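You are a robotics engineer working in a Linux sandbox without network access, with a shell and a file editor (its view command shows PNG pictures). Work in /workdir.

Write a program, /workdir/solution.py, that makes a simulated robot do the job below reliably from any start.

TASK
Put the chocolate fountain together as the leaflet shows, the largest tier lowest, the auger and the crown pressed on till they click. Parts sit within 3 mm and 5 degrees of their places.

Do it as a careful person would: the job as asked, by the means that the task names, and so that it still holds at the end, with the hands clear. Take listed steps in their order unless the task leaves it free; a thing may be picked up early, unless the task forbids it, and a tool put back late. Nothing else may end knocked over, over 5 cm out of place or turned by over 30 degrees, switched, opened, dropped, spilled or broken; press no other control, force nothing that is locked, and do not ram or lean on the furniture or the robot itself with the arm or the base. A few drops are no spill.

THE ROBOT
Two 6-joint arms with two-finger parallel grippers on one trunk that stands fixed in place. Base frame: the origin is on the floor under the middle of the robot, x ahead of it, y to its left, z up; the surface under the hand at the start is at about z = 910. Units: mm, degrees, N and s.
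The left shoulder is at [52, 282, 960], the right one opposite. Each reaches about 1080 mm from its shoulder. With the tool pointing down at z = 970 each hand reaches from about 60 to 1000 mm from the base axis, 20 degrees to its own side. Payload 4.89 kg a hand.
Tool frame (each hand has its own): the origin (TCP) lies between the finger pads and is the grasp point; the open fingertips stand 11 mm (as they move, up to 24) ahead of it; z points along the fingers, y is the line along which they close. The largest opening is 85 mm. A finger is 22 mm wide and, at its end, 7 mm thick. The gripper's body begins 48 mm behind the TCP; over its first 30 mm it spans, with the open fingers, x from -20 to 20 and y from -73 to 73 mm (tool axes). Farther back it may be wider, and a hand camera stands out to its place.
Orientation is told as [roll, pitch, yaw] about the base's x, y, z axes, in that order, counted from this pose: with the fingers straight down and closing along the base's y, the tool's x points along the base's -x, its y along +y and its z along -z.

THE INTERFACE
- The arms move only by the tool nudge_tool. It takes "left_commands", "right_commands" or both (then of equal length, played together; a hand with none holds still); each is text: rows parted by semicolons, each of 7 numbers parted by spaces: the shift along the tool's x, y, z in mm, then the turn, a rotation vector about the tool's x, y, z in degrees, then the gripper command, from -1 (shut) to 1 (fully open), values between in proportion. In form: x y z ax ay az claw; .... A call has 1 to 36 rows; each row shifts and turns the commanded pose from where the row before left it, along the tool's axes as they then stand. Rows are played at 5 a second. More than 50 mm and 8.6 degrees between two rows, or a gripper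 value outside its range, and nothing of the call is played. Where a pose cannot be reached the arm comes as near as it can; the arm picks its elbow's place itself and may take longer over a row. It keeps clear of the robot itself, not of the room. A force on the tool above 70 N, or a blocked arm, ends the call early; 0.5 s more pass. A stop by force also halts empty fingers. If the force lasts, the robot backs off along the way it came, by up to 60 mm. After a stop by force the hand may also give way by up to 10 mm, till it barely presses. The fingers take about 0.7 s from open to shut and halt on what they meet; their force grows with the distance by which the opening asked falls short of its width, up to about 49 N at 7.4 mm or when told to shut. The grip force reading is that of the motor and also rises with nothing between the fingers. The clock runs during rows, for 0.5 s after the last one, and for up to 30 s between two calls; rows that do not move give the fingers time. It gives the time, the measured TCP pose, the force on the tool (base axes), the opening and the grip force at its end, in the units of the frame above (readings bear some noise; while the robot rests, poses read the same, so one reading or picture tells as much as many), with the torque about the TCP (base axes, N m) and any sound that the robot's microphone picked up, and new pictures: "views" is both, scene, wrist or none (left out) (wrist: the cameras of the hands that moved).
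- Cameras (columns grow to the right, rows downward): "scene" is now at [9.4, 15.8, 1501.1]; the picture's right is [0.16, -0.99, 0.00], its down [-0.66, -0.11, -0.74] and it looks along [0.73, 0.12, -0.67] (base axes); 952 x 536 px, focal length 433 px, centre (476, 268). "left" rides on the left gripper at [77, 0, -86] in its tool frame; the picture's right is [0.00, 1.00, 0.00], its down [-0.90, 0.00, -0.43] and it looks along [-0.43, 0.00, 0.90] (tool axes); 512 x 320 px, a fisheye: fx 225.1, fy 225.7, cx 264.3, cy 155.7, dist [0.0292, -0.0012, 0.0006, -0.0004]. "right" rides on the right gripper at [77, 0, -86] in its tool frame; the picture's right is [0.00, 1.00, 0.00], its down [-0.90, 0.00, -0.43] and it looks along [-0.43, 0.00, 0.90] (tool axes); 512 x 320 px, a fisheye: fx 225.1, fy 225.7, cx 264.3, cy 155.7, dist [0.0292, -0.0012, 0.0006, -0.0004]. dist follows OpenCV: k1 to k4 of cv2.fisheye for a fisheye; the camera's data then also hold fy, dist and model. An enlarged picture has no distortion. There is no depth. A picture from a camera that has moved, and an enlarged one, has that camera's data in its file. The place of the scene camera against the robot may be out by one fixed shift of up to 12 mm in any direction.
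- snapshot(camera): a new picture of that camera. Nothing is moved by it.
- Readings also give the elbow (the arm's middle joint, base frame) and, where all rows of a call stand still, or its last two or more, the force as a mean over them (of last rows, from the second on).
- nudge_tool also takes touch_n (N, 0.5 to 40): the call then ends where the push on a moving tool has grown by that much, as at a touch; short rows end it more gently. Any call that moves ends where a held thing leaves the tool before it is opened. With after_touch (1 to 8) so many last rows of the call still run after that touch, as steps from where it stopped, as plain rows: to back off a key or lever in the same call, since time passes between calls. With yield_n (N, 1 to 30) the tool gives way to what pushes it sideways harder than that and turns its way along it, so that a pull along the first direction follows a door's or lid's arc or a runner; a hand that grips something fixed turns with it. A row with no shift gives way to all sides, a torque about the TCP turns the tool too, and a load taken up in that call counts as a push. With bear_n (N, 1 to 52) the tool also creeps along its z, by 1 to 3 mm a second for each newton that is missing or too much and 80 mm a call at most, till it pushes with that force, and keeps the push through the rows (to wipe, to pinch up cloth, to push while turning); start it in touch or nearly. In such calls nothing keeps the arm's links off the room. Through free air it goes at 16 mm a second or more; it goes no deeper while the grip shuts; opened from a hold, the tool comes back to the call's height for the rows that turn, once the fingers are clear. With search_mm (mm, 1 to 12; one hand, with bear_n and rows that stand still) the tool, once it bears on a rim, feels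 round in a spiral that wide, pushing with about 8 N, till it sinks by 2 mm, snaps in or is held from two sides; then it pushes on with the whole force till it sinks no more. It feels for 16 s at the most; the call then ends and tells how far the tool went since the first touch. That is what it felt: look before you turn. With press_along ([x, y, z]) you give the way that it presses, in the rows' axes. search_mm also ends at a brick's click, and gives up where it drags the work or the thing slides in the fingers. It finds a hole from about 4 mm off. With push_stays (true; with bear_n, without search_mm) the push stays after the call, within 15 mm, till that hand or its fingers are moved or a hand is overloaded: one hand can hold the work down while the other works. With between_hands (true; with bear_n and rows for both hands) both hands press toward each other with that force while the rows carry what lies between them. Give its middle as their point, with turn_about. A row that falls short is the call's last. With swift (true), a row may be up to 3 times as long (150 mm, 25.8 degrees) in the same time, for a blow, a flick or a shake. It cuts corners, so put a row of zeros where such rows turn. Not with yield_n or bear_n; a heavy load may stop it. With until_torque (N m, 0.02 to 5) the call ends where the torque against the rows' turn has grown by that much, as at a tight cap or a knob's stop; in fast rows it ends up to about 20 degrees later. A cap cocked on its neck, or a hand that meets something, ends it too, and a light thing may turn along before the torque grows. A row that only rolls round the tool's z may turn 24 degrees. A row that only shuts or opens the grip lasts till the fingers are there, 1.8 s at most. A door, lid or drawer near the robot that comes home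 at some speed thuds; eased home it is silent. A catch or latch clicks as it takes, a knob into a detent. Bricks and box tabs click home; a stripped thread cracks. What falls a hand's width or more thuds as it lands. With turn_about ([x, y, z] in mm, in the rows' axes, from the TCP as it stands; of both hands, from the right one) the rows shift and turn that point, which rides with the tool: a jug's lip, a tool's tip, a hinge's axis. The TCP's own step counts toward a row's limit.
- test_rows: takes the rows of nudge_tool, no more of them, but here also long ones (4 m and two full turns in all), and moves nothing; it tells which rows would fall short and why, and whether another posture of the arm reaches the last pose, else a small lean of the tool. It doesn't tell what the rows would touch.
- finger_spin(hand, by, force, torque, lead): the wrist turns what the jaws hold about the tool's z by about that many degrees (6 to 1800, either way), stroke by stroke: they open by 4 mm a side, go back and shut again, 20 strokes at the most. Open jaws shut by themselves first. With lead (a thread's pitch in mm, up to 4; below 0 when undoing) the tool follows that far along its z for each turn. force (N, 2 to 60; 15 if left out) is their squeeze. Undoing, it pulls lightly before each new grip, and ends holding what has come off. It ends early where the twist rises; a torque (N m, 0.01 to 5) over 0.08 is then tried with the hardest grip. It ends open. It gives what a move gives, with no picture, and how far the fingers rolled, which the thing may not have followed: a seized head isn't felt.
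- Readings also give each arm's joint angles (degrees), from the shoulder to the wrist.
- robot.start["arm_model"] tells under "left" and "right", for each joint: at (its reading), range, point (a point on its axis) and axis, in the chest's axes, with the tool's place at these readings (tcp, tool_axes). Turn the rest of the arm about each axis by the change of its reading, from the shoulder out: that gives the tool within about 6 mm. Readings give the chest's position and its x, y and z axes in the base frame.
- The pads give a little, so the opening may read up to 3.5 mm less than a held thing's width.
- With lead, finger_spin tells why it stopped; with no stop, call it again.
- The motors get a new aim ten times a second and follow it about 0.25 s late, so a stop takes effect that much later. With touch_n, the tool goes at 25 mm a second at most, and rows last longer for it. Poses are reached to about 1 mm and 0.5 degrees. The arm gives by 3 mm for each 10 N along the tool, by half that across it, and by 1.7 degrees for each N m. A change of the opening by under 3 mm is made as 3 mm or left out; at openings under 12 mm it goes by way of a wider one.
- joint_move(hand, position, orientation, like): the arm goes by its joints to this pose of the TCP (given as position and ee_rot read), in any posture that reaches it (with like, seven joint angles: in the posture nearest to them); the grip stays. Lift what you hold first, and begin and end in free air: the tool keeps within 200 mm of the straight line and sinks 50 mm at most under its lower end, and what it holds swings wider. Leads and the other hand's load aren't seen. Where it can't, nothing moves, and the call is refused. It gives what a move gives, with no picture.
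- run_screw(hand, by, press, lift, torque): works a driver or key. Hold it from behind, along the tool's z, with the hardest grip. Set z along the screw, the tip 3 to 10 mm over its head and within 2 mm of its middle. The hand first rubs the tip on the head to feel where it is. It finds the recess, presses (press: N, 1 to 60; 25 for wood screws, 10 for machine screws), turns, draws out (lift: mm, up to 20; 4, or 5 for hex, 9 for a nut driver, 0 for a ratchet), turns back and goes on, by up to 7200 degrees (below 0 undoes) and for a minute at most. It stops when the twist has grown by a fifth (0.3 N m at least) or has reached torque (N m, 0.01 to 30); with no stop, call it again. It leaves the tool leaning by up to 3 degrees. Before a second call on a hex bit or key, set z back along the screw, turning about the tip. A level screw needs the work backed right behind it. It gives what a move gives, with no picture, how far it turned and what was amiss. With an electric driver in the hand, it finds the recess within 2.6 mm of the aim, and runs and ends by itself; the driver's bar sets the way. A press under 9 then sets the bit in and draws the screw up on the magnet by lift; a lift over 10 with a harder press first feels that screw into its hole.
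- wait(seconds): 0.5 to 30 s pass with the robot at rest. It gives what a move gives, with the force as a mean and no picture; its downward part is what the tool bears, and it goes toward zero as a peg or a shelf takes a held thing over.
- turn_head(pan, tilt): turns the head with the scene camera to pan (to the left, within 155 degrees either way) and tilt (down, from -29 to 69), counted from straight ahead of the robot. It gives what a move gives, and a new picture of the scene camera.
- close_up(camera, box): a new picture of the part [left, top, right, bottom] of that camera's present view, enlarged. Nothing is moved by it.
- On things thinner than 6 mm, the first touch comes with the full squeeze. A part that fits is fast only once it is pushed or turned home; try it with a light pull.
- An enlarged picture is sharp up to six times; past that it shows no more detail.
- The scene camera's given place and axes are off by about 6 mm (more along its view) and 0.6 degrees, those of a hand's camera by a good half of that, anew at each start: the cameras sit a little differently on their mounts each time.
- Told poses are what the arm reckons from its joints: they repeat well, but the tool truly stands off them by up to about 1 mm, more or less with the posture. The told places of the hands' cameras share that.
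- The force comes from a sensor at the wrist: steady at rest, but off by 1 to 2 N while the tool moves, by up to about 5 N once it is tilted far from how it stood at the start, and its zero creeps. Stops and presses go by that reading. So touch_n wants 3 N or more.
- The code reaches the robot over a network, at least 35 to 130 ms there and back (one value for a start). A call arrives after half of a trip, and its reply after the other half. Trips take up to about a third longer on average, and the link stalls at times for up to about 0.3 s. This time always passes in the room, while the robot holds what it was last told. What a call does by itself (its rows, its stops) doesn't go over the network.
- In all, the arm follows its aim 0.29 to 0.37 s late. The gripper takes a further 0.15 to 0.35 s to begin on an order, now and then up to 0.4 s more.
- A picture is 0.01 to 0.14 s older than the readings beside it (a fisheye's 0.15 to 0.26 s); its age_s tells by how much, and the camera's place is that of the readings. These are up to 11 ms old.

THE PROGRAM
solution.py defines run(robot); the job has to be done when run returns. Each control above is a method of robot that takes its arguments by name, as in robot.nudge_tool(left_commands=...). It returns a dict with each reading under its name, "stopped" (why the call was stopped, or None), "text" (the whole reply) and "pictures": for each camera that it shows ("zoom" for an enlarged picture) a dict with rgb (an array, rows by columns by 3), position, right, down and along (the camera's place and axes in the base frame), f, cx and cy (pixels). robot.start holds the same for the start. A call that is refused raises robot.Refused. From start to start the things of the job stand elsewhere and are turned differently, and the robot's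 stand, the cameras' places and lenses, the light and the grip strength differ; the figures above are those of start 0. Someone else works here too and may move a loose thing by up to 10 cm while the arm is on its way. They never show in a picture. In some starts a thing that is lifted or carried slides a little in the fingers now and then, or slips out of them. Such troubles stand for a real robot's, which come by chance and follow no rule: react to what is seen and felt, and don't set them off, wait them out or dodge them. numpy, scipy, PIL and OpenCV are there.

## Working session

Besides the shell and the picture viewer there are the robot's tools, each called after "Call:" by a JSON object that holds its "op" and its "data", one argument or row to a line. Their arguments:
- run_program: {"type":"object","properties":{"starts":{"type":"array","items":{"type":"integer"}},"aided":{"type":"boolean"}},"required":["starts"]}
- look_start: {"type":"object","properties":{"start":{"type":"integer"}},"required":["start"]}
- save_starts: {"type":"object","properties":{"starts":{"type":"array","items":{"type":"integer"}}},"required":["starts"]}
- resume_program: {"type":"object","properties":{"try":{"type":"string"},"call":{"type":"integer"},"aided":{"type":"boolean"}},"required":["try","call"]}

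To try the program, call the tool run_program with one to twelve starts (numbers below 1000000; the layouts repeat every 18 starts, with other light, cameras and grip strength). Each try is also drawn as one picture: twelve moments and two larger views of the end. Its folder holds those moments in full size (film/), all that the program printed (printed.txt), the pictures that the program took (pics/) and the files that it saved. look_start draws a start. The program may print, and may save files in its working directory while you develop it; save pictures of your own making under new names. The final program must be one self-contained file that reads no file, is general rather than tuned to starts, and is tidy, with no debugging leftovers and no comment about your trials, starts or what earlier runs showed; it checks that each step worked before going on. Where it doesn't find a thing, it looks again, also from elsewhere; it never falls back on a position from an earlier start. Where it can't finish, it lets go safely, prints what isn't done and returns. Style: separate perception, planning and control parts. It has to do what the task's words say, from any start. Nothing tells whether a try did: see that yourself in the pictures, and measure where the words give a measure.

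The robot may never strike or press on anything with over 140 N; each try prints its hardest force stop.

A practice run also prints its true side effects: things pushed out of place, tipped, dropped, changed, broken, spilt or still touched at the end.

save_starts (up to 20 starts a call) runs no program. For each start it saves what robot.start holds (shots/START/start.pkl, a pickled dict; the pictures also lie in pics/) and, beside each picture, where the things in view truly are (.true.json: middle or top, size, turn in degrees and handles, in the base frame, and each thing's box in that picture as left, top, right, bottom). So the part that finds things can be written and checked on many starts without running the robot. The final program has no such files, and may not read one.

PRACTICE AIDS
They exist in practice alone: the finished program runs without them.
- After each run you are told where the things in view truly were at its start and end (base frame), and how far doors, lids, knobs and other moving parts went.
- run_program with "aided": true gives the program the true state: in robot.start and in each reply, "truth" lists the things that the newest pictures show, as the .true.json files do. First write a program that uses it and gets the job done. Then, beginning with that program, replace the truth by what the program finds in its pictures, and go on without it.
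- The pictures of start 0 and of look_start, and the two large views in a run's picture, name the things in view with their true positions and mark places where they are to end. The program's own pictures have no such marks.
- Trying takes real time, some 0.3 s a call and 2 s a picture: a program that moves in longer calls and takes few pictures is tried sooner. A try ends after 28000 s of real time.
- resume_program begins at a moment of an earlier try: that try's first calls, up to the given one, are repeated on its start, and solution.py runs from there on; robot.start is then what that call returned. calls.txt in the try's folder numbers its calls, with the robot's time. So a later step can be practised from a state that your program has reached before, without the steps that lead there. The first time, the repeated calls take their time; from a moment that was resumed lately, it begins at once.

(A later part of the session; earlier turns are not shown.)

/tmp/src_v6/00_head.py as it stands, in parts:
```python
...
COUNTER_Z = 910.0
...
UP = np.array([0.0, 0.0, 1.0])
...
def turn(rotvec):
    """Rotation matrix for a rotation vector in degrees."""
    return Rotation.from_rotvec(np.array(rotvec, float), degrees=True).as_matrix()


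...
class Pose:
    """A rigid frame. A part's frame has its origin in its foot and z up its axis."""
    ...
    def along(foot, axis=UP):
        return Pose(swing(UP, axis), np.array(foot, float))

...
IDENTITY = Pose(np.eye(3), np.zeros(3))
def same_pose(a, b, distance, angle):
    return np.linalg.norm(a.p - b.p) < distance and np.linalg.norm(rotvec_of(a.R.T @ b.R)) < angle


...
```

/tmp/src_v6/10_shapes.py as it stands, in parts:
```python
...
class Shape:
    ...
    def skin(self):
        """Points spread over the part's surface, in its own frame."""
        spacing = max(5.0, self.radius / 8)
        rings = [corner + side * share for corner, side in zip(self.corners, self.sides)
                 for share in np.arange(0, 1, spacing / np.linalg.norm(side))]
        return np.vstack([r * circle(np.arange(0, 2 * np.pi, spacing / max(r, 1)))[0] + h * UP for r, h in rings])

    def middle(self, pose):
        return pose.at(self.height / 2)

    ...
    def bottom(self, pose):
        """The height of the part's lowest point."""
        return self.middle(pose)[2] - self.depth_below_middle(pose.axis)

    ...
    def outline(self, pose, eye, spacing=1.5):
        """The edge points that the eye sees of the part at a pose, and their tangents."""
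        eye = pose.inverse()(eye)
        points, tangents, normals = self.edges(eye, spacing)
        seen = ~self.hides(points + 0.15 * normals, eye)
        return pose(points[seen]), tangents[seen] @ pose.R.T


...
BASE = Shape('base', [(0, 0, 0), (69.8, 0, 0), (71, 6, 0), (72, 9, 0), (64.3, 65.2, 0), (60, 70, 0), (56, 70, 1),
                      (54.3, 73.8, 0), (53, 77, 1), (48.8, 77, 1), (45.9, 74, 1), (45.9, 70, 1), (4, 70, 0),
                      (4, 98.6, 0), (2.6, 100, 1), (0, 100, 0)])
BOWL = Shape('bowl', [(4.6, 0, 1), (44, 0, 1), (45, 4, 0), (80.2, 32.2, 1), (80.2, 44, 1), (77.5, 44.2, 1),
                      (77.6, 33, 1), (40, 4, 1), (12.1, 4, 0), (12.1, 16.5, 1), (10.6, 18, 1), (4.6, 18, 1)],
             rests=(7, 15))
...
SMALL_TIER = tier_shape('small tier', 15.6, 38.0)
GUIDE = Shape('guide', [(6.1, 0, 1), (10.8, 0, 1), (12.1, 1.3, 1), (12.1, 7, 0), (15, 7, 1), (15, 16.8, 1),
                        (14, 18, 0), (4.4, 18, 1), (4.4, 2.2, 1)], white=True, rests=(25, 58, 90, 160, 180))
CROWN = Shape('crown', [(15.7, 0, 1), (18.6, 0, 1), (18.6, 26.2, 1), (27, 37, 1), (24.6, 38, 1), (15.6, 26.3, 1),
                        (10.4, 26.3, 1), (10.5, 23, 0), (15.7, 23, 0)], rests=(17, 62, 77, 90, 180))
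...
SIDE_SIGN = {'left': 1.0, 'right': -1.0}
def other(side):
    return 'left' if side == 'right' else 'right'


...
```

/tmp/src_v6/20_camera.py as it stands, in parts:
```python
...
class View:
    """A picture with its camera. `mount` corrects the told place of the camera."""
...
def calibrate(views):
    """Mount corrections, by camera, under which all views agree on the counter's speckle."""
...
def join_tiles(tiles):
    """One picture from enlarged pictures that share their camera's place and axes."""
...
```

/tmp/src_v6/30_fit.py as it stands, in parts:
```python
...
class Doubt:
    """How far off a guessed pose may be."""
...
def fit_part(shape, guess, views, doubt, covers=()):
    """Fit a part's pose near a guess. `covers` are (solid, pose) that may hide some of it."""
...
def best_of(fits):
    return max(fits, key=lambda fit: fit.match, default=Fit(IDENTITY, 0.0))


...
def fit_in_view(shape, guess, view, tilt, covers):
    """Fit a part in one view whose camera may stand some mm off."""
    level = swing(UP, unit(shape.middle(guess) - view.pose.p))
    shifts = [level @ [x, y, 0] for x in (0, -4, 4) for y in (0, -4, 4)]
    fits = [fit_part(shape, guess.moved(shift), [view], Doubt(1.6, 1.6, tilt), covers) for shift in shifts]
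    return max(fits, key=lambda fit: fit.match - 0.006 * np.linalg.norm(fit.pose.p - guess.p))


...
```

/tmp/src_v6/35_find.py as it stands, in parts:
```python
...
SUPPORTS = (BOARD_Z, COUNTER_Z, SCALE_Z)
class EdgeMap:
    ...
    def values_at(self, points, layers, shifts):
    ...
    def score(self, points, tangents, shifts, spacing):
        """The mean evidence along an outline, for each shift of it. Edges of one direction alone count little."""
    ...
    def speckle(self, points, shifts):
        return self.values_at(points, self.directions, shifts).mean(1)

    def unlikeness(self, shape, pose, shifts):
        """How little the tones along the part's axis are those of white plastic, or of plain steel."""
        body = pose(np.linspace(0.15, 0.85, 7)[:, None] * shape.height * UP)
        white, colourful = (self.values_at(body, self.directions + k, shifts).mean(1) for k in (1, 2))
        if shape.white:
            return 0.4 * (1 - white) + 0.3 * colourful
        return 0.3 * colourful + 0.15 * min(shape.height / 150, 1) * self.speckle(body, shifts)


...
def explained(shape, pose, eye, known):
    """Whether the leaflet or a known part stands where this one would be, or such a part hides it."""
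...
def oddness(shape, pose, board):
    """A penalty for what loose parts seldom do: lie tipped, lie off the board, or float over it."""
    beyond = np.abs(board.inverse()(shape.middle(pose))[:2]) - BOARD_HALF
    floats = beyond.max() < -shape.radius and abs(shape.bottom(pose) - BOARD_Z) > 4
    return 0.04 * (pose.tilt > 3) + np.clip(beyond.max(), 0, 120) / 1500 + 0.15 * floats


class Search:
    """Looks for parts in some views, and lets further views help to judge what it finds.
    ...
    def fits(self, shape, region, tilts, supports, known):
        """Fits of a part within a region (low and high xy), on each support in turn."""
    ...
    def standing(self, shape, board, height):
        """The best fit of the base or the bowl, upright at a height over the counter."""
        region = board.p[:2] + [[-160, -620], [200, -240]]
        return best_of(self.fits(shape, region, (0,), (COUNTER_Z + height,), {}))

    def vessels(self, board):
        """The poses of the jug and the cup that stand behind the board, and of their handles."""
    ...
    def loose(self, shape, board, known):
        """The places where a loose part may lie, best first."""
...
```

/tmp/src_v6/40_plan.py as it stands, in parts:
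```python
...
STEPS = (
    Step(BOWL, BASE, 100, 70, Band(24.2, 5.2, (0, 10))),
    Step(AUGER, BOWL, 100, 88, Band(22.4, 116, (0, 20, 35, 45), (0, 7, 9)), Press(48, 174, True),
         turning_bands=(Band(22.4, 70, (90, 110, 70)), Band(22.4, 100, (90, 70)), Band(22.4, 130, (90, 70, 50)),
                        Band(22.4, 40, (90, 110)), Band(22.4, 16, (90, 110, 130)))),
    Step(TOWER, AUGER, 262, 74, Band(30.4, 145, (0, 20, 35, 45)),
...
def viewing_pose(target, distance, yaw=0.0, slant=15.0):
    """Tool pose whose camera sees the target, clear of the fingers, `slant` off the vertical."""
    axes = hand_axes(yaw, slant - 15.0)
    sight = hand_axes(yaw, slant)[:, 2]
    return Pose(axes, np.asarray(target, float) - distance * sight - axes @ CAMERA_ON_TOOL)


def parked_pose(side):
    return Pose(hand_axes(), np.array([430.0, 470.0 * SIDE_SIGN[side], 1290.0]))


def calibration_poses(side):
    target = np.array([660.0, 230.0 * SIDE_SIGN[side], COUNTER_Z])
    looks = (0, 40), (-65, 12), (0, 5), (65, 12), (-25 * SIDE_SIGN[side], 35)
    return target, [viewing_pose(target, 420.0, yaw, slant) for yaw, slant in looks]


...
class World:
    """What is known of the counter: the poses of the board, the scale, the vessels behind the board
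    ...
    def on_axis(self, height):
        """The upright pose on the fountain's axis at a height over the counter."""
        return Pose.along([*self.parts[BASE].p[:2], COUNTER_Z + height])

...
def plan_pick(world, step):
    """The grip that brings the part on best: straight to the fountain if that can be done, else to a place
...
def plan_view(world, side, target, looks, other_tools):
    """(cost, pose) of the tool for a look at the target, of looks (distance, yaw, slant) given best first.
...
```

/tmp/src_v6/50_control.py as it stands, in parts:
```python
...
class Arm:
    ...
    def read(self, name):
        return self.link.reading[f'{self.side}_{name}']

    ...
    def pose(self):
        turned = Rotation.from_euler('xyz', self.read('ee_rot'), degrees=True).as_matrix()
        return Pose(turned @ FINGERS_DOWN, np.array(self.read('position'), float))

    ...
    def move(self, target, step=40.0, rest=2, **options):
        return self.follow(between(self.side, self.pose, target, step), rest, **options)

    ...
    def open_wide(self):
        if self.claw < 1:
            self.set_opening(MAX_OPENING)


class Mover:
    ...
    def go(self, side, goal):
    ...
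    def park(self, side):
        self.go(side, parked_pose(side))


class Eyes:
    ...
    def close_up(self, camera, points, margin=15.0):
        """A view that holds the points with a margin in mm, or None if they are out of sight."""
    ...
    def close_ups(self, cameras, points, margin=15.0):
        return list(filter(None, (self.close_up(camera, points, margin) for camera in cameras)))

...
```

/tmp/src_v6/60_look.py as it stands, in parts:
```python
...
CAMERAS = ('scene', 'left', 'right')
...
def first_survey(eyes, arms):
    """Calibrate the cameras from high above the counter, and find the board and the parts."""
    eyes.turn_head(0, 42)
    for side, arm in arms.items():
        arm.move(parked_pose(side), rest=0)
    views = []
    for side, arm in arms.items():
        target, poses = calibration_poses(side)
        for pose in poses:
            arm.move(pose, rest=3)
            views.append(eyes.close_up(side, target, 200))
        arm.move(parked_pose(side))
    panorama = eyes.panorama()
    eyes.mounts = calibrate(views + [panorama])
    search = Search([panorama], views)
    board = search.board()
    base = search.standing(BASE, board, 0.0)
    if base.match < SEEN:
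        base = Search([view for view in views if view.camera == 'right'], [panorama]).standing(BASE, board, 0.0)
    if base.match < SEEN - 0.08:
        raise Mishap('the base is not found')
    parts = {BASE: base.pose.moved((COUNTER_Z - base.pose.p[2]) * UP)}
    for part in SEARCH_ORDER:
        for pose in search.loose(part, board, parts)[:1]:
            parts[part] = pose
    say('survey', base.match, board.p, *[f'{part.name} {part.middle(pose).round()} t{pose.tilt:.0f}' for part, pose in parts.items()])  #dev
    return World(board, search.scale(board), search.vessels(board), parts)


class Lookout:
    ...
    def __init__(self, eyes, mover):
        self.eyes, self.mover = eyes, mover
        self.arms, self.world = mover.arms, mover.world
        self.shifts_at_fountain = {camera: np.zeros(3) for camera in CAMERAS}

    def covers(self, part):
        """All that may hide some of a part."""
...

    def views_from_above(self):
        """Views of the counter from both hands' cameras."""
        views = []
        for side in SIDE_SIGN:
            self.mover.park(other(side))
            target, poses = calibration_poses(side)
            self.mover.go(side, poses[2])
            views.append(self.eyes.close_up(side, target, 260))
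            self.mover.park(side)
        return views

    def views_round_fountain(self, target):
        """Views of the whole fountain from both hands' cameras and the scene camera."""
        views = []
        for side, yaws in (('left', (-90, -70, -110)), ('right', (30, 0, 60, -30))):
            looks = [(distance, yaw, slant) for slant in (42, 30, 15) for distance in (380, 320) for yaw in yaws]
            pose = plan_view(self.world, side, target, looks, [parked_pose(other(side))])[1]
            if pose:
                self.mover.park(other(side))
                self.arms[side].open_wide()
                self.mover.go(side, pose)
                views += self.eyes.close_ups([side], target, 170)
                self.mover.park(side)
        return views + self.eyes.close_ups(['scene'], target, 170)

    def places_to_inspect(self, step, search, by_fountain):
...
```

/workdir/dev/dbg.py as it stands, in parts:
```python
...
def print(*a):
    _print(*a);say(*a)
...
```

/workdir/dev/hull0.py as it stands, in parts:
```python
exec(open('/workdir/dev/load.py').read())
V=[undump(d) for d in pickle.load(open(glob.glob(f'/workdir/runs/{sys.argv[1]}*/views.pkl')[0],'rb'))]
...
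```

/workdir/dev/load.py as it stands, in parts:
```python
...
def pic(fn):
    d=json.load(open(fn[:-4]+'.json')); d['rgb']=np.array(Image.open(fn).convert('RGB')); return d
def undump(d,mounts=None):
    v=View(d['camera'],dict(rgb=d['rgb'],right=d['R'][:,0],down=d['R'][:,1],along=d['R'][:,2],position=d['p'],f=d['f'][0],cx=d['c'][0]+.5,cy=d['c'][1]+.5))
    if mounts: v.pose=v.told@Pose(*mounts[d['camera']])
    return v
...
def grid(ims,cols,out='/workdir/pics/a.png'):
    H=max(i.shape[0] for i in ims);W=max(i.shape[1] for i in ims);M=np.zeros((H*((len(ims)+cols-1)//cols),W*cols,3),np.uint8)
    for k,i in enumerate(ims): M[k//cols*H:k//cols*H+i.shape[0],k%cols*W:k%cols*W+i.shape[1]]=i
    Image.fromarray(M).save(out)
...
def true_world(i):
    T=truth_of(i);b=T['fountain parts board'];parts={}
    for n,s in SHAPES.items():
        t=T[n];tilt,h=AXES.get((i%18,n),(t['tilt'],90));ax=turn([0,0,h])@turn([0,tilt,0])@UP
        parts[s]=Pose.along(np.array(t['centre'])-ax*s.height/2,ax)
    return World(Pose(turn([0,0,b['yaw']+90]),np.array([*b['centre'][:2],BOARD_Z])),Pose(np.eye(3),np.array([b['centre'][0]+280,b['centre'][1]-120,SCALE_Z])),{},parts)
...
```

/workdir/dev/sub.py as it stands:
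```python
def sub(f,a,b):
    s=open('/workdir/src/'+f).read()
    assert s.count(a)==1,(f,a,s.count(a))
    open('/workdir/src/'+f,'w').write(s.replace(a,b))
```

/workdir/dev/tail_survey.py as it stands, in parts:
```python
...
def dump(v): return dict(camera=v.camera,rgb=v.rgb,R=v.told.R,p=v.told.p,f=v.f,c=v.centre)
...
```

View /workdir/runs/042_start4021/film.png

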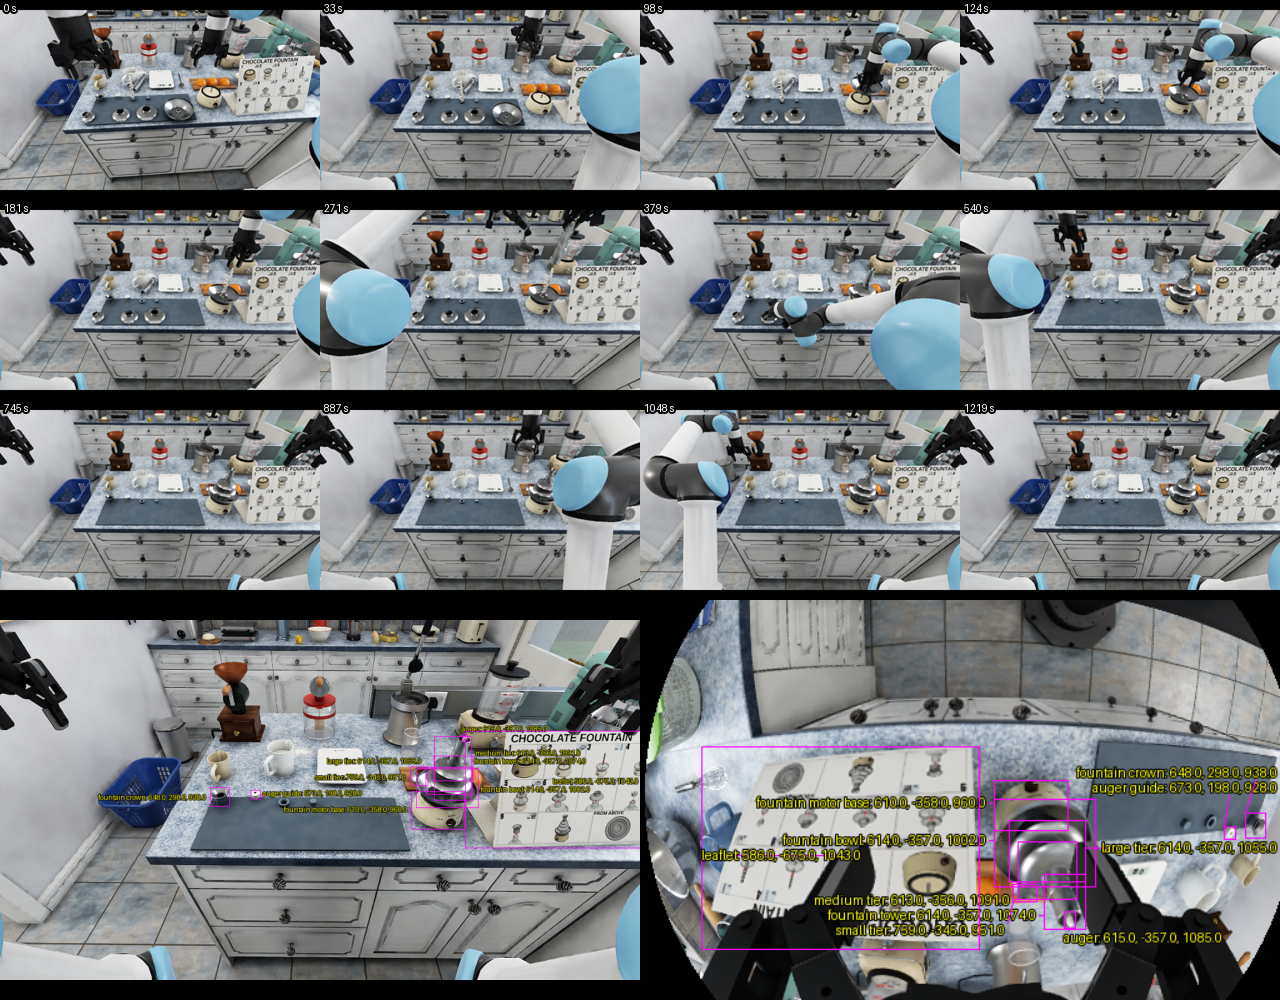

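```bash
cd /workdir && cat > dev/k3.py <<'E'
import sys
exec(open('/workdir/dev/load.py').read())
run=sys.argv[1];P=np.array(list(map(float,sys.argv[2:5])));lo=int(sys.argv[5]);hi=int(sys.argv[6]);ims=[]
for f in sorted(glob.glob(f'runs/{run}/pics/*_zoom.png')):
    k=int(os.path.basename(f)[:3])
    if not lo<=k<=hi: continue
    d=pic(f);R=np.column_stack([d['right'],d['down'],d['along']]);l=(P-d['position'])@R
    u=np.array([d['cx'],d['cy']])+d['f']*l[:2]/l[2];h,w=d['rgb'].shape[:2]
    if l[2]>0 and 0<u[0]<w and 0<u[1]<h:
        r=d['f']*110/l[2];s=150/r
        im=cv2.warpAffine(d['rgb'],np.array([[s,0,150-u[0]*s],[0,s,150-u[1]*s]]),(300,300))
        cv2.putText(im,str(k),(5,20),0,.7,(255,255,0),2);ims.append(im);print(k,np.round(d['position']),round(d['f']/l[2],2))
grid(ims[:12],4)
E
ls runs/042_start4021/pics | tail -2; awk '$4!="close_up"' runs/042_start4021/calls.txt | awk '$1>195 && $1<300' | tr '\n' ';' | cut -c1-1500; echo; python3 dev/k3.py 042_start4021 759 -345 951 215 300
```

```text
605_zoom.json
605_zoom.png
196 437.7 s nudge_tool;199 439.9 s nudge_tool;200 441.6 s nudge_tool;201 444.0 s nudge_tool;202 445.9 s nudge_tool;203 448.2 s nudge_tool;204 450.0 s nudge_tool;205 457.6 s nudge_tool;206 459.3 s nudge_tool;207 461.7 s nudge_tool;208 463.8 s nudge_tool;209 466.5 s nudge_tool;218 474.6 s nudge_tool;222 485.8 s nudge_tool;225 488.6 s nudge_tool;228 493.6 s nudge_tool;229 495.2 s nudge_tool;230 500.6 s nudge_tool;233 506.9 s nudge_tool;234 512.2 s nudge_tool;236 517.5 s nudge_tool;237 520.4 s nudge_tool;239 523.4 s nudge_tool;241 539.8 s nudge_tool;243 543.4 s nudge_tool;244 546.9 s nudge_tool;246 550.5 s nudge_tool;255 570.7 s nudge_tool;258 573.5 s nudge_tool;259 578.1 s nudge_tool;268 586.6 s nudge_tool;272 598.8 s nudge_tool;275 601.8 s nudge_tool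;278 606.8 s nudge_tool;279 612.3 s nudge_tool;282 618.7 s nudge_tool;283 624.1 s nudge_tool;285 629.5 s nudge_tool;286 630.9 s nudge_tool;287 633.8 s nudge_tool;289 636.8 s nudge_tool;291 656.0 s nudge_tool;293 659.6 s nudge_tool;294 663.2 s nudge_tool;296 666.8 s nudge_tool;

215 [ 494. -358. 1222.] 1.16
222 [  11.   -0. 1502.] 2.68
224 [ 441. -358. 1163.] 1.75
250 [  11.   -0. 1502.] 1.56
252 [  11.   -0. 1502.] 1.56
257 [ 353. -470. 1376.] 1.52
269 [  11.   -0. 1502.] 2.68
273 [ 528. -119. 1352.] 1.13
276 [ 395. -486. 1354.] 1.0
278 [  11.   -0. 1502.] 1.51
284 [ 623. -230. 1329.] 0.83
290 [  11.   -0. 1502.] 1.56
292 [  11.   -0. 1502.] 1.56
```

View /workdir/pics/a.png

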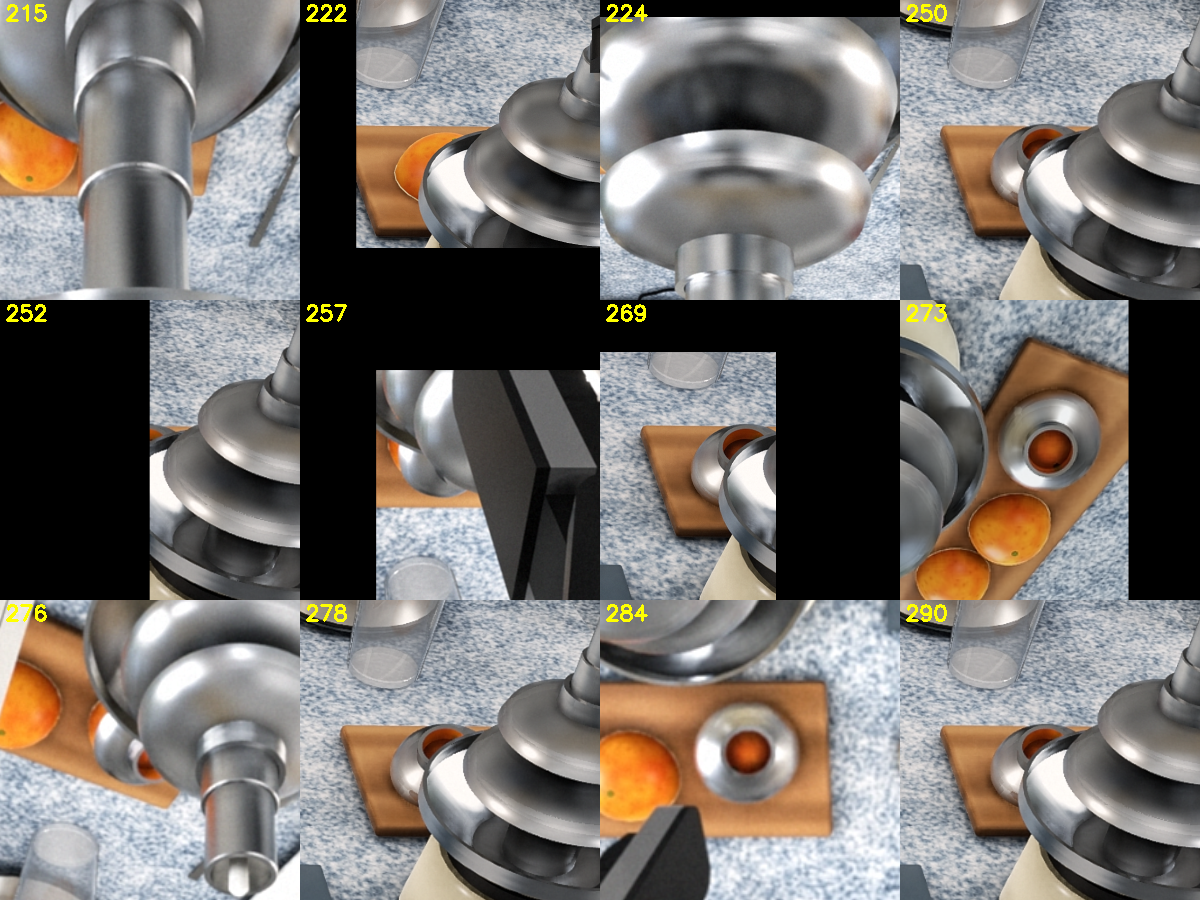

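```bash
cd /workdir && sed -n '/^class View/,$p' src/20_camera.py | head -130; ls runs/042_start4021/pics/*.png | xargs -n1 basename | tr -d '\n' | sed 's/_zoom.png/ /g' | cut -c1-900
```

```text
class View:
    """A picture with its camera. `mount` corrects the told place of the camera."""

    def __init__(self, camera, picture, mount=IDENTITY):
        self.camera = camera
        self.rgb = np.asarray(picture['rgb'])
        axes = np.column_stack([picture[k] for k in ('right', 'down', 'along')])
        self.told = Pose(Rotation.from_matrix(axes).as_matrix(), np.array(picture['position'], float))
        self.pose = self.told @ mount
        self.f = np.array([picture['f'], picture.get('fy', picture['f'])], float)
        self.centre = np.array([picture['cx'], picture['cy']], float) - 0.5
        self.dist = picture.get('dist')
        self.size = np.array(self.rgb.shape[1::-1])
        self.cache = {}

    def project(self, points):
        """Pixels of points; those behind the camera land far outside the picture."""
        local = (np.asarray(points, float) - self.pose.p) @ self.pose.R
        if self.dist is None:
            plane = local[..., :2] / np.maximum(local[..., 2:], 1e-3)
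        else:
            radius = np.maximum(np.linalg.norm(local[..., :2], axis=-1, keepdims=True), 1e-9)
            theta = np.arctan2(radius, local[..., 2:])
            bent = theta * (1 + sum(k * theta ** (2 * i + 2) for i, k in enumerate(self.dist)))
            plane = local[..., :2] * bent / radius
        return plane * self.f + self.centre

    def shows(self, pixels, margin=0.0):
        return np.all((pixels >= margin) & (pixels <= self.size - 1 - margin), axis=-1)

    def scale_at(self, point):
        """Pixels for each mm at a point."""
        return self.f[0] / max((point - self.pose.p) @ self.pose.axis, 1.0)

    def plane_texture(self, grid):
        """The fine texture at a grid of points, and where that lies in the picture."""
        pixels = self.project(grid).astype(np.float32)
        grey = cv2.cvtColor(self.rgb, cv2.COLOR_RGB2GRAY).astype(np.float32)
        scale = self.scale_at(grid[grid.shape[0] // 2, grid.shape[1] // 2])
        grey = cv2.GaussianBlur(grey, (0, 0), max(0.5 * scale, 0.4))
        flat = cv2.remap(grey, pixels[..., 0], pixels[..., 1], cv2.INTER_LINEAR)
        texture = cv2.GaussianBlur(flat, (0, 0), 0.8) - cv2.GaussianBlur(flat, (0, 0), 4.0)
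        return texture, self.shows(pixels, 8)


def counter_grid(height):
    """Points 1 mm apart on the counter's plane in front of the robot."""
    x, y = np.meshgrid(np.arange(330.0, 1000.0), np.arange(-620.0, 620.0), indexing='ij')
    return np.dstack([x, y, np.full_like(x, height)])


def match_textures(first, second, reach, half=16):
    """Grid places of patches of one counter texture, and of the same patches in another."""
    (texture_a, valid_a), (texture_b, valid_b) = first, second
    wide = half + reach
    matches = []
    for i in range(wide, texture_a.shape[0] - wide, 24):
        for j in range(wide, texture_a.shape[1] - wide, 24):
            near = np.s_[i - half:i + half + 1, j - half:j + half + 1]
            if not (valid_a[near].all() and valid_b[near].all()) or np.median(np.abs(texture_a[near])) < 2:
                continue
            window = texture_b[i - wide:i + wide + 1, j - wide:j + wide + 1]
            likeness = cv2.matchTemplate(window, texture_a[near], cv2.TM_CCOEFF_NORMED)
            a, b = np.unravel_index(likeness.argmax(), likeness.shape)
            if likeness[a, b] < 0.6 or not (0 < a < 2 * reach and 0 < b < 2 * reach):
                continue
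            lines = likeness[a - 1:a + 2, b], likeness[a, b - 1:b + 2]
            bends = [2 * s[1] - s[0] - s[2] for s in lines]
            if min(bends) > 0.04:
                fine = [(s[2] - s[0]) / (2 * bend) for s, bend in zip(lines, bends)]
                matches.append([i, j, i + a - reach + fine[0], j + b - reach + fine[1]])
    return np.array(matches).reshape(-1, 2, 2)


def calibrate(views):
    """Mount corrections, by camera, under which all views agree on the counter's speckle."""
    cameras = sorted({view.camera for view in views})
    spread = {name: [12.0] * 3 + [0.8] * 3 if name == 'scene' else [3.0] * 3 + [0.4] * 3 for name in cameras}
    prior = np.concatenate([spread[name] for name in cameras] + [[0.5]])

    def mounts(x):
        return {name: Pose(turn(x[6 * k + 3:6 * k + 6]), x[6 * k:6 * k + 3]) for k, name in enumerate(cameras)}

    def gaps(x, pairs):
        mount, height = mounts(x), COUNTER_Z + x[-1]
        result = []
        for pair in pairs:
            hits = []
            for view, rays in pair:
                pose = view.told @ mount[view.camera]
                rays = rays @ pose.R.T
                hits.append(pose.p[:2] + rays[:, :2] * (height - pose.p[2]) / rays[:, 2:])
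            result.append(hits[0] - hits[1])
        return result

    def cost(x, pairs, weights):
        return np.concatenate([(g * w[:, None]).ravel() for g, w in zip(gaps(x, pairs), weights)] + [x / prior])

    x = np.zeros(len(prior))
    for reach, tolerances in ((40, (20, 8, 3, 1.5)), (4, (1.0, 0.6))):
        grid = counter_grid(COUNTER_Z + x[-1])
        for view in views:
            view.pose = view.told @ mounts(x)[view.camera]
        textures = [view.plane_texture(grid) for view in views]
        pairs = []
        for a, b in itertools.combinations(range(len(views)), 2):
            matches = match_textures(textures[a], textures[b], reach)
            if len(matches) >= 6:
                points = grid[0, 0] + np.dstack([matches, np.zeros((len(matches), 2))])
                pairs.append([(views[k], (points[:, n] - views[k].pose.p) @ views[k].pose.R)
                              for n, k in enumerate((a, b))])
        if not pairs:
            break
        for tolerance in tolerances:
            weights = [8 / np.sqrt(len(g) + 20) / (1 + (g ** 2).sum(1) / tolerance ** 2) for g in gaps(x, pairs)]
            x = least_squares(cost, x, args=(pairs, weights), x_scale=prior, max_nfev=5).x
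    for view in views:
        view.pose = view.told @ mounts(x)[view.camera]
    return mounts(x)


def join_tiles(tiles):
    """One picture from enlarged pictures that share their camera's place and axes."""
    f = tiles[0]['f']
    lows = np.array([[-t['cx'], -t['cy']] for t in tiles]) * [[f / t['f']] for t in tiles]
    origin = lows.min(0)
    size = tuple(int(v) for v in lows.max(0) - origin + tiles[0]['rgb'].shape[1::-1])
    whole = np.zeros((size[1], size[0], 3), np.uint8)
    for tile, low in zip(tiles, lows):
        placing = np.column_stack([np.eye(2) * f / tile['f'], low - origin])
000_left.png000_right.png000_scene.png001_scene.png006 009 011 014 016 020 023 025 028 030 033 034 035 036 037 038 039 040 043 044 057 059 060 068 069 070 075 076 088 089 090 100 101 102 107 108 112 113 131 132 134 135 147 148 149 151 152 153 163 164 165 169 170 181 182 183 191 192 193 197 198 208 209 210 213 214 215 222 223 224 229 230 232 233 246 247 248 249 250 251 252 253 255 256 257 260 261 263 264 268 269 273 276 278 281 284 286 287 288 289 290 291 292 293 296 297 300 301 302 303 304 305 306 307 309 310 311 313 314 317 318 321 322 325 330 332 334 337 339 340 341 342 343 345 346 347 349 350 351 352 353 354 355 356 358 359 360 363 364 366 367 370 371 374 378 381 383 386 388 389 390 391 392 393 394 395 398 399 401 402 405 406 407 408 409 410 411 412 414 415 416 418 419 421 422 426 427 430 434 436 438 442 444 445 446 447 448 449 450 451 452 453 454 455 456 457 458 459 461 462 463 465 4
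```

```bash
cd /workdir && cat > dev/k4lib.py <<'E'
exec(open('/workdir/dev/load.py').read())
RUN='042_start4021'
def P(k): return pic(f'/workdir/runs/{RUN}/pics/{k:03d}_zoom.png')
def pano(ks,m=IDENTITY): return View('scene',join_tiles([P(k) for k in ks]),m)
if not os.path.exists('/tmp/k4.pkl'):
    views=[View('left',P(k)) for k in (6,9,11,14,16)]+[View('right',P(k)) for k in (20,23,25,28,30)]
    pan=pano(range(33,41));M=calibrate(views+[pan]);S=Search([pan],views);board=S.board();scale=S.scale(board);ves=S.vessels(board)
    pickle.dump(({c:(m.R,m.p) for c,m in M.items()},(board.R,board.p),(scale.R,scale.p),[(s.name,p.R,p.p) for s,p in ves.items()]),open('/tmp/k4.pkl','wb'))
M,board,scale,ves=pickle.load(open('/tmp/k4.pkl','rb'));M={c:Pose(*m) for c,m in M.items()};board=Pose(*board);scale=Pose(*scale)
parts={BASE:Pose.along([614,-357,910.])}
for s in STEPS[:5]: parts[s.part]=Pose.along([614,-357,910+s.seat])
parts[GUIDE]=Pose.along([673,198,919]);parts[CROWN]=Pose.along([648,298,919])
world=World(board,scale,{},parts);world.seated=[BASE]+[s.part for s in STEPS[:5]]
round_=[View('left',P(273),M['left']),View('right',P(276),M['right']),View('scene',P(278),M['scene'])]
above=[View('left',P(281),M['left']),View('right',P(284),M['right'])]
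pan=pano(range(286,294),M['scene'])
E
cat > dev/k4.py <<'E'
exec(open('/workdir/dev/k4lib.py').read())
print(board.p)
part=SMALL_TIER;covers=list(parts.items())
f=best_of(fit_part(part,Pose.along([759+dx,-345+dy,936]),round_+above,Doubt(3,3,8),covers) for dx in(-3,3) for dy in (-3,3))
print(f.pose.p,f.pose.tilt,f.match,f.by_view)
true=f.pose
S=Search([*above,pan]);t=time.time()
region = board.p[:2] + [[-140, -560], [300, 400]]
for tilts in ((0,),part.rests):
  for x in sorted(S.fits(part,region,tilts,SUPPORTS,parts),key=lambda f:-f.match)[:6]: print(tilts,part.middle(x.pose),round(x.pose.tilt),round(x.match,2),oddness(part,x.pose,board))
print(time.time()-t)
print('loose',[part.middle(p) for p in S.loose(part,board,parts)])
for e in S.maps+Search(round_).maps: print(e.view.camera,e.unlikeness(part,true,np.zeros((1,3))),e.score(*part.outline(true,e.view.pose.p,3.7),np.zeros((1,3)),3.7),explained(part,true,e.view.pose.p,parts))
world.parts[part]=true
pk=plan_pick(world,STEPS[5]);print(pk and (pk.side,pk.tool.p,pk.tool.axis,pk.put_down))
E
OMP_NUM_THREADS=1 python3 dev/k4.py
```

```text
[569.  45. 919.]
[ 766.17 -350.56  935.11] 15.296597366317815 0.2745878824936621 (np.float64(0.26563848393393574), np.float64(0.12297835322379747), np.float64(0.23224122452533197), 0, np.float64(0.3246437666409626))
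(0,) [847.4  420.01 933.53] 1 0.13 0.08
(0,) [867.96 111.8  933.24] 1 0.13 0.08
(0,) [793.67 125.48 933.99] 0 0.12 0.08
(0,) [870.46 110.53 925.79] 1 0.11 0.08
(0,) [791.67 128.08 944.48] 0 0.11 0.07892243801309398
(0,) [777.91 -24.11 935.58] 0 0.11 0.06886543754451918
(10, 20) [859.54 115.   943.99] 19 0.19 0.12
(10, 20) [859.76 114.97 943.71] 19 0.19 0.12
(10, 20) [852.29 118.94 955.59] 24 0.18 0.12
(10, 20) [857.11 115.57 945.99] 23 0.18 0.12
(10, 20) [855.05 117.02 951.3 ] 22 0.18 0.12
(10, 20) [853.51 118.18 953.38] 24 0.18 0.12
9.369199991226196
loose [array([712.18, -47.97, 942.24])]
left [0.] [0.] False
right [0.33] [0.31] False
scene [0.03] [0.1] True
left [0.33] [0.26] False
right [0.14] [-0.01] False
scene [0.02] [0.09] True
('right', array([ 759.77, -342.67,  978.12]), array([-0.13, -0.34, -0.93]), None)
```

```bash
cd /workdir && sed -n 36,95p runs/042_start4019/calls.txt | awk '{printf "%s:%s:%s ",$1,$2,substr($4,1,5)}'; echo; python3 dev/k3.py 042_start4019 515 -376 1000 44 100
```

```text
36:83.4:close 37:85.8:nudge 38:87.5:nudge 39:89.3:nudge 40:91.8:nudge 41:93.7:nudge 42:95.3:nudge 43:97.2:nudge 44:101.9:nudge 45:107.1:nudge 46:107.2:close 47:107.4:close 48:107.5:close 49:111.2:nudge 50:111.3:close 51:111.4:close 52:111.5:close 53:114.7:nudge 54:117.3:nudge 55:117.4:close 56:117.5:close 57:117.6:close 58:139.2:nudge 59:140.7:nudge 60:142.2:nudge 61:144.2:nudge 62:146.7:nudge 63:148.3:nudge 64:148.4:close 65:148.5:close 66:148.7:close 67:151.8:nudge 68:154.0:nudge 69:159.0:nudge 70:162.7:nudge 71:162.8:close 72:163.0:close 73:163.1:close 74:163.2:close 75:163.4:close 76:163.5:close 77:163.7:close 78:163.8:close 79:171.3:nudge 80:171.4:close 81:171.5:close 82:171.7:close 83:174.6:nudge 84:174.7:close 85:174.8:close 86:174.9:close 87:181.3:nudge 88:183.0:nudge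 89:188.0:nudge 90:188.1:close 91:188.2:close 92:190.3:nudge 93:192.3:nudge 94:194.0:nudge 95:196.5:nudge 
57 [  11.   -0. 1501.] 2.38
58 [ 511.  -66. 1148.] 2.24
60 [ 433. -381. 1150.] 1.23
62 [  11.   -0. 1501.] 2.52
63 [ 511.  -66. 1148.] 2.43
64 [ 436. -384. 1135.] 1.35
68 [  11.   -0. 1501.] 3.06
69 [ 511.  -66. 1148.] 2.31
70 [ 436. -383. 1121.] 1.28
79 [  11.   -0. 1501.] 3.16
80 [ 514.  -70. 1149.] 2.53
81 [ 439. -388. 1166.] 2.1
92 [  11.   -0. 1501.] 1.96
94 [  11.   -0. 1501.] 1.96
97 [  11.   -0. 1501.] 2.78
98 [ 515.  -69. 1146.] 2.46
99 [ 352. -470. 1377.] 2.28
```

View /workdir/pics/a.png

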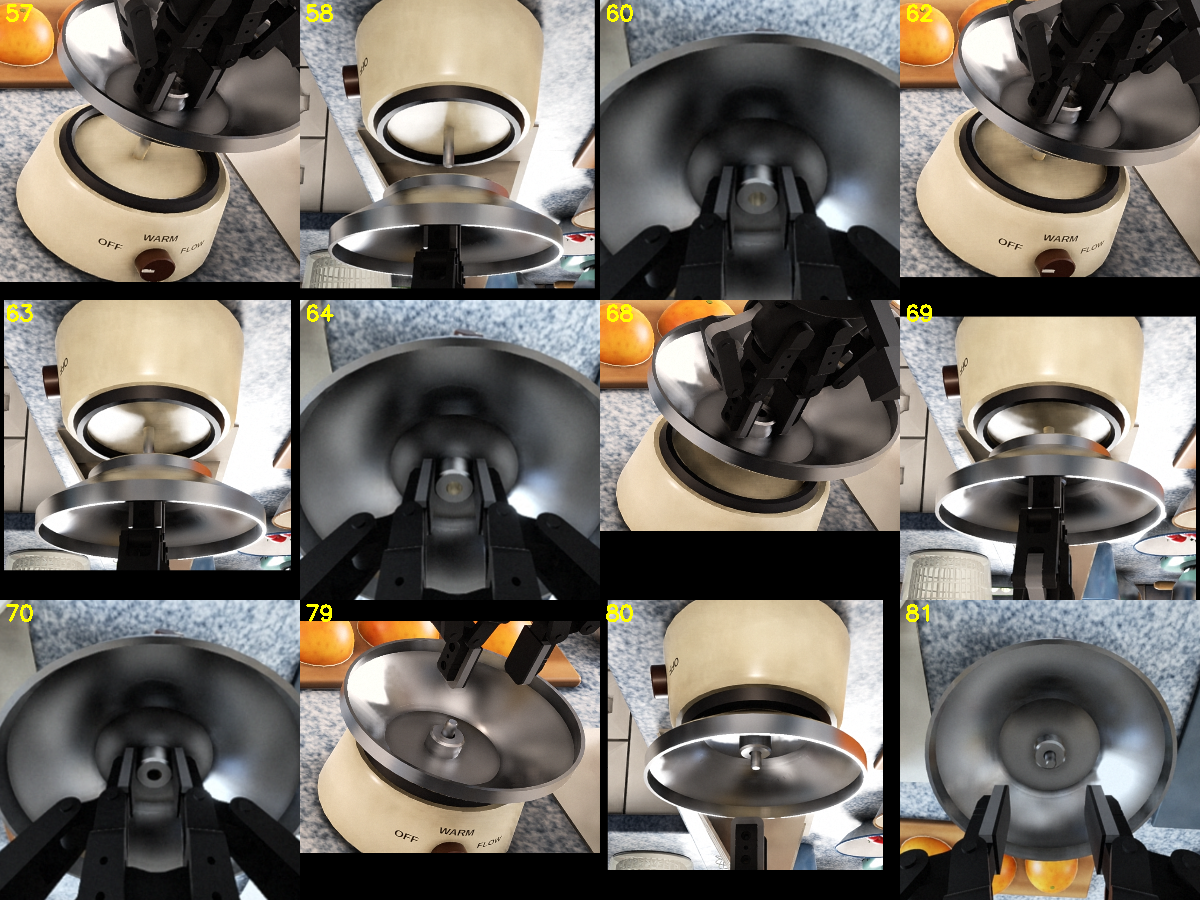

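```bash
cd /workdir && ls runs/042_start4019/pics/*.png | xargs -n1 basename | tr -d '\n' | sed 's/_zoom.png/ /g' | cut -c1-260; echo; cat > dev/k5.py <<'E'
exec(open('/workdir/dev/load.py').read())
RUN='042_start4019'
ks=sorted(int(os.path.basename(f)[:3]) for f in glob.glob(f'runs/{RUN}/pics/*_zoom.png'))
def P(k): return pic(f'/workdir/runs/{RUN}/pics/{k:03d}_zoom.png')
views=[View('left',P(k)) for k in ks[:5]]+[View('right',P(k)) for k in ks[5:10]]
pan=View('scene',join_tiles([P(k) for k in ks[10:18]]));M=calibrate(views+[pan]);S=Search([pan],views);board=S.board()
b=S.standing(BASE,board,0.0);print('survey base',b.pose.p,b.match)
for trio,z in (((57,58,60),1035),((62,63,64),1020),((68,69,70),1009),((79,80,81),980)):
    V=[View(c,P(k),M[c]) for c,k in zip(CAMERAS,trio)]
    print(trio)
    bowl=Pose.along([514,-374,z])
    for v in V:
        f=best_of(fit_in_view(BASE,Pose.along([x,y,910]),v,0.01,[(BOWL,bowl)]) for x,y in((514,-374),(519,-377)))
        g=best_of(fit_in_view(BOWL,Pose.along([x,y,z]),v,1.5,[]) for x,y in((514,-374),(519,-377),(510,-370)))
        print('  ',v.camera,'base',f.pose.p,round(f.match,2),'bowl',g.pose.p,round(g.pose.tilt,1),round(g.match,2))
E
OMP_NUM_THREADS=1 python3 dev/k5.py
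```

```text
000_left.png000_right.png000_scene.png001_scene.png006 009 011 014 016 020 023 025 028 030 033 034 035 036 037 038 039 040 043 044 057 058 060 062 063 064 068 069 070 079 080 081 087 088 089 090 091 092 093 094 097 098 099 101 102 103 108 109 121 122 123 132 1

survey base [ 510.27 -373.31  911.13] 0.41643756816412836
(57, 58, 60)
   scene base [ 511.54 -374.5   909.3 ] 0.62 bowl [ 509.02 -373.05 1034.65] 0.3 0.46
   left base [ 515.27 -372.78  910.41] 0.59 bowl [ 513.07 -370.86 1035.32] 0.2 0.51
   right base [ 514. -374.  910.] 0.0 bowl [ 509.84 -372.65 1035.88] 0.3 0.43
(62, 63, 64)
   scene base [ 511.51 -374.54  909.32] 0.66 bowl [ 512.45 -375.24 1019.28] 0.4 0.45
   left base [ 515.28 -372.64  910.63] 0.59 bowl [ 516.17 -373.1  1020.45] 0.2 0.52
   right base [ 514. -374.  910.] 0.0 bowl [ 512.97 -374.58 1020.81] 0.4 0.43
(68, 69, 70)
   scene base [ 511.46 -374.53  909.31] 0.71 bowl [ 511.65 -374.89 1006.04] 0.3 0.48
   left base [ 515.31 -372.71  910.57] 0.66 bowl [ 515.84 -373.22 1007.01] 0.3 0.52
   right base [ 514. -374.  910.] 0.0 bowl [ 512.39 -374.39 1006.86] 0.4 0.38
(79, 80, 81)
   scene base [ 517.21 -377.13  909.42] 0.62 bowl [ 516.87 -377.93  979.12] 0.2 0.71
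   left base [ 520.65 -375.5   910.71] 0.49 bowl [ 520.06 -375.79  980.83] 0.3 0.56
   right base [ 516.22 -376.53  910.81] 0.21 bowl [ 516.78 -377.02  981.07] 0.1 0.52
```

```bash
cd /workdir && python3 - <<'E'
exec(open('/workdir/dev/sub.py').read())
sub('35_find.py','''        """How little the tones along the part's axis are those of white plastic, or of plain steel."""
        body = pose(np.linspace(0.15, 0.85, 7)[:, None] * shape.height * UP)
        white, colourful = (self.values_at(body, self.directions + k, shifts).mean(1) for k in (1, 2))
        if shape.white:
            return 0.4 * (1 - white) + 0.3 * colourful
        return 0.3 * colourful + 0.15 * min(shape.height / 150, 1) * self.speckle(body, shifts)
''','''        """How little the tones on the part are those of white plastic, or of plain steel."""
        core = pose(np.linspace(0.15, 0.85, 7)[:, None] * shape.height * UP)
        body = core if shape.white else pose(shape.skin[::len(shape.skin) // 15])
        white, colourful = (self.values_at(body, self.directions + k, shifts).mean(1) for k in (1, 2))
        if shape.white:
            return 0.4 * (1 - white) + 0.3 * colourful
        return 0.3 * colourful + 0.15 * min(shape.height / 150, 1) * self.speckle(core, shifts)
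''')
sub('60_look.py','''    def views_from_above(self):
        """Views of the counter from both hands' cameras."""
        views = []
        for side in SIDE_SIGN:
            self.mover.park(other(side))
            target, poses = calibration_poses(side)
            self.mover.go(side, poses[2])
            views.append(self.eyes.close_up(side, target, 260))
            self.mover.park(side)
        return views

    def views_round_fountain(self, target):
        """Views of the whole fountain from both hands' cameras and the scene camera."""
        views = []
        for side, yaws in (('left', (-90, -70, -110)), ('right', (30, 0, 60, -30))):
            looks = [(distance, yaw, slant) for slant in (42, 30, 15) for distance in (380, 320) for yaw in yaws]
            pose = plan_view(self.world, side, target, looks, [parked_pose(other(side))])[1]
            if pose:
                self.mover.park(other(side))
                self.arms[side].open_wide()
                self.mover.go(side, pose)
                views += self.eyes.close_ups([side], target, 170)
                self.mover.park(side)
        return views + self.eyes.close_ups(['scene'], target, 170)
''','''    def glance(self, side, target, looks, margin):
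        """Take a hand's camera to the best of some looks at a target, and back. Returns the views got."""
        pose = plan_view(self.world, side, target, looks, [parked_pose(other(side))])[1]
        if not pose:
            return []
        self.mover.park(other(side))
        self.arms[side].open_wide()
        self.mover.go(side, pose)
        views = self.eyes.close_ups([side], target, margin)
        self.mover.park(side)
        return views

    def views_from_above(self):
        """Views of the counter from both hands' cameras, each time from another side."""
        yaw, slant = next(self.sides_to_search_from)
        looks = [(distance, yaw, slant) for distance in (420, 470, 520)] + [(470, 0, 5)]
        return [view for side in SIDE_SIGN for view in self.glance(side, survey_target(side), looks, 260)]

    def views_round_fountain(self, target):
        """Views of the whole fountain from both hands' cameras and the scene camera."""
        views = []
        for side, yaws in (('left', (-90, -70, -110)), ('right', (30, 0, 60, -30))):
            looks = [(distance, yaw, slant) for slant in (42, 30, 15) for distance in (380, 320) for yaw in yaws]
            views += self.glance(side, target, looks, 170)
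        return views + self.eyes.close_ups(['scene'], target, 170)
''')
sub('60_look.py','''        self.shifts_at_fountain = {camera: np.zeros(3) for camera in CAMERAS}
''','''        self.shifts_at_fountain = {camera: np.zeros(3) for camera in CAMERAS}
        self.sides_to_search_from = itertools.cycle([(0, 5), (-70, 25), (70, 25), (0, 30)])
''')
sub('60_look.py','''        target, poses = calibration_poses(side)
        for pose in poses:
            arm.move(pose, rest=3)
            views.append(eyes.close_up(side, target, 200))
''','''        for pose in calibration_poses(side):
            arm.move(pose, rest=3)
            views.append(eyes.close_up(side, survey_target(side), 200))
''')
sub('40_plan.py','''def calibration_poses(side):
    target = np.array([660.0, 230.0 * SIDE_SIGN[side], COUNTER_Z])
    looks = (0, 40), (-65, 12), (0, 5), (65, 12), (-25 * SIDE_SIGN[side], 35)
    return target, [viewing_pose(target, 420.0, yaw, slant) for yaw, slant in looks]
''','''def survey_target(side):
    """The middle of the half of the counter that a hand's camera surveys."""
    return np.array([660.0, 230.0 * SIDE_SIGN[side], COUNTER_Z])


def calibration_poses(side):
    looks = (0, 40), (-65, 12), (0, 5), (65, 12), (-25 * SIDE_SIGN[side], 35)
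    return [viewing_pose(survey_target(side), 420.0, yaw, slant) for yaw, slant in looks]
''')
E
cat > dev/k4.py <<'E'
exec(open('/workdir/dev/k4lib.py').read())
part=SMALL_TIER;covers=list(parts.items())
S=Search([*above,pan]);t=time.time()
region = board.p[:2] + [[-140, -560], [300, 400]]
for tilts in ((0,),part.rests):
  for x in sorted(S.fits(part,region,tilts,SUPPORTS,parts),key=lambda f:-f.match)[:4]: print(tilts,part.middle(x.pose),round(x.pose.tilt),round(x.match,2),oddness(part,x.pose,board))
L=S.loose(part,board,parts);print('loose',[(part.middle(p),p.tilt) for p in L])
f=best_of(fit_part(part,Pose.along([759,-345,951]-15*(ax:=turn([0,0,h])@turn([0,tl,0])@UP),ax),round_+above,Doubt(3,3,6),covers) for h in range(0,360,45) for tl in (5,15,25))
print('true',part.middle(f.pose),f.pose.tilt,part.bottom(f.pose),f.match,f.by_view)
for e in S.maps+Search(round_).maps: print(e.view.camera,e.unlikeness(part,f.pose,np.zeros((1,3))),e.score(*part.outline(f.pose,e.view.pose.p,3.7),np.zeros((1,3)),3.7))
for i in range(18):
  w=true_world(i);b=w.parts[BASE].p
  for s in STEPS: w.parts[s.part]=w.on_axis(s.seat)
  out=[]
  for yaw,slant in [(0, 5), (-70, 25), (70, 25), (0, 30)]:
    looks = [(distance, yaw, slant) for distance in (420, 470, 520)] + [(470, 0, 5)]
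    for side in SIDE_SIGN:
      p=plan_view(w,side,survey_target(side),looks,[parked_pose(other(side))])[1]
      out.append(p and [k for k,l in enumerate(looks) if same_pose(p,viewing_pose(survey_target(side),*l),1,1)][0])
  print(i,out)
E
OMP_NUM_THREADS=1 python3 dev/k4.py
```

```text
(0,) [832.37 361.74 935.12] 0 0.16 0.08
(0,) [828.93 359.95 942.8 ] 0 0.15 0.08
(0,) [847.4  420.01 933.53] 1 0.13 0.08
(0,) [867.96 111.8  933.24] 1 0.13 0.08
(10, 20) [ 759.97 -345.77  949.85] 25 0.38 0.10828438929631132
(10, 20) [ 758.93 -345.23  950.98] 25 0.35 0.10791743678094814
(10, 20) [ 763.16 -348.41  940.85] 27 0.33 0.11005716986148162
(10, 20) [ 764.32 -350.06  944.  ] 17 0.3 0.11116360684217583
loose [(array([ 759.97, -345.77,  949.85]), 24.939442825635744), (array([831.6 , 361.48, 936.79]), 1.3540994698688467)]
true [ 760.5  -344.78  948.28] 25.86579667028256 918.200955117394 0.3440048202751441 (np.float64(0.38557858240896037), np.float64(0.39802542923674844), np.float64(0.16864368516961376), 0, np.float64(0.31750445766601837))
left [0.] [0.]
right [0.04] [0.36]
scene [0.05] [0.12]
left [0.03] [0.32]
right [0.04] [0.13]
scene [0.04] [0.1]
0 [0, 0, 0, 0, 0, 1, 0, 0]
1 [0, 0, 0, 0, 0, 0, 0, 0]
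2 [0, 0, 0, 0, 0, 0, 0, 0]
3 [0, 0, 0, 0, 0, 0, 0, 1]
4 [0, 0, 0, 0, 0, 1, 0, 1]
5 [0, 0, 0, 0, 0, 0, 0, 0]
6 [0, 0, 0, 0, 0, 0, 0, 0]
7 [0, 0, 0, 0, 0, 0, 0, 0]
8 [0, 0, 0, 0, 0, 0, 0, 0]
9 [0, 0, 0, 0, 0, 1, 0, 1]
10 [0, 0, 0, 0, 0, 0, 0, 0]
11 [0, 0, 0, 0, 0, 0, 0, 0]
12 [0, 0, 0, 0, 0, 0, 0, 0]
13 [0, 0, 0, 0, 0, 1, 0, 0]
14 [0, 0, 0, 0, 0, 1, 0, 1]
15 [0, 0, 0, 0, 0, 0, 0, 0]
16 [0, 0, 0, 0, 0, 0, 0, 0]
17 [0, 0, 0, 0, 0, 1, 0, 0]
```

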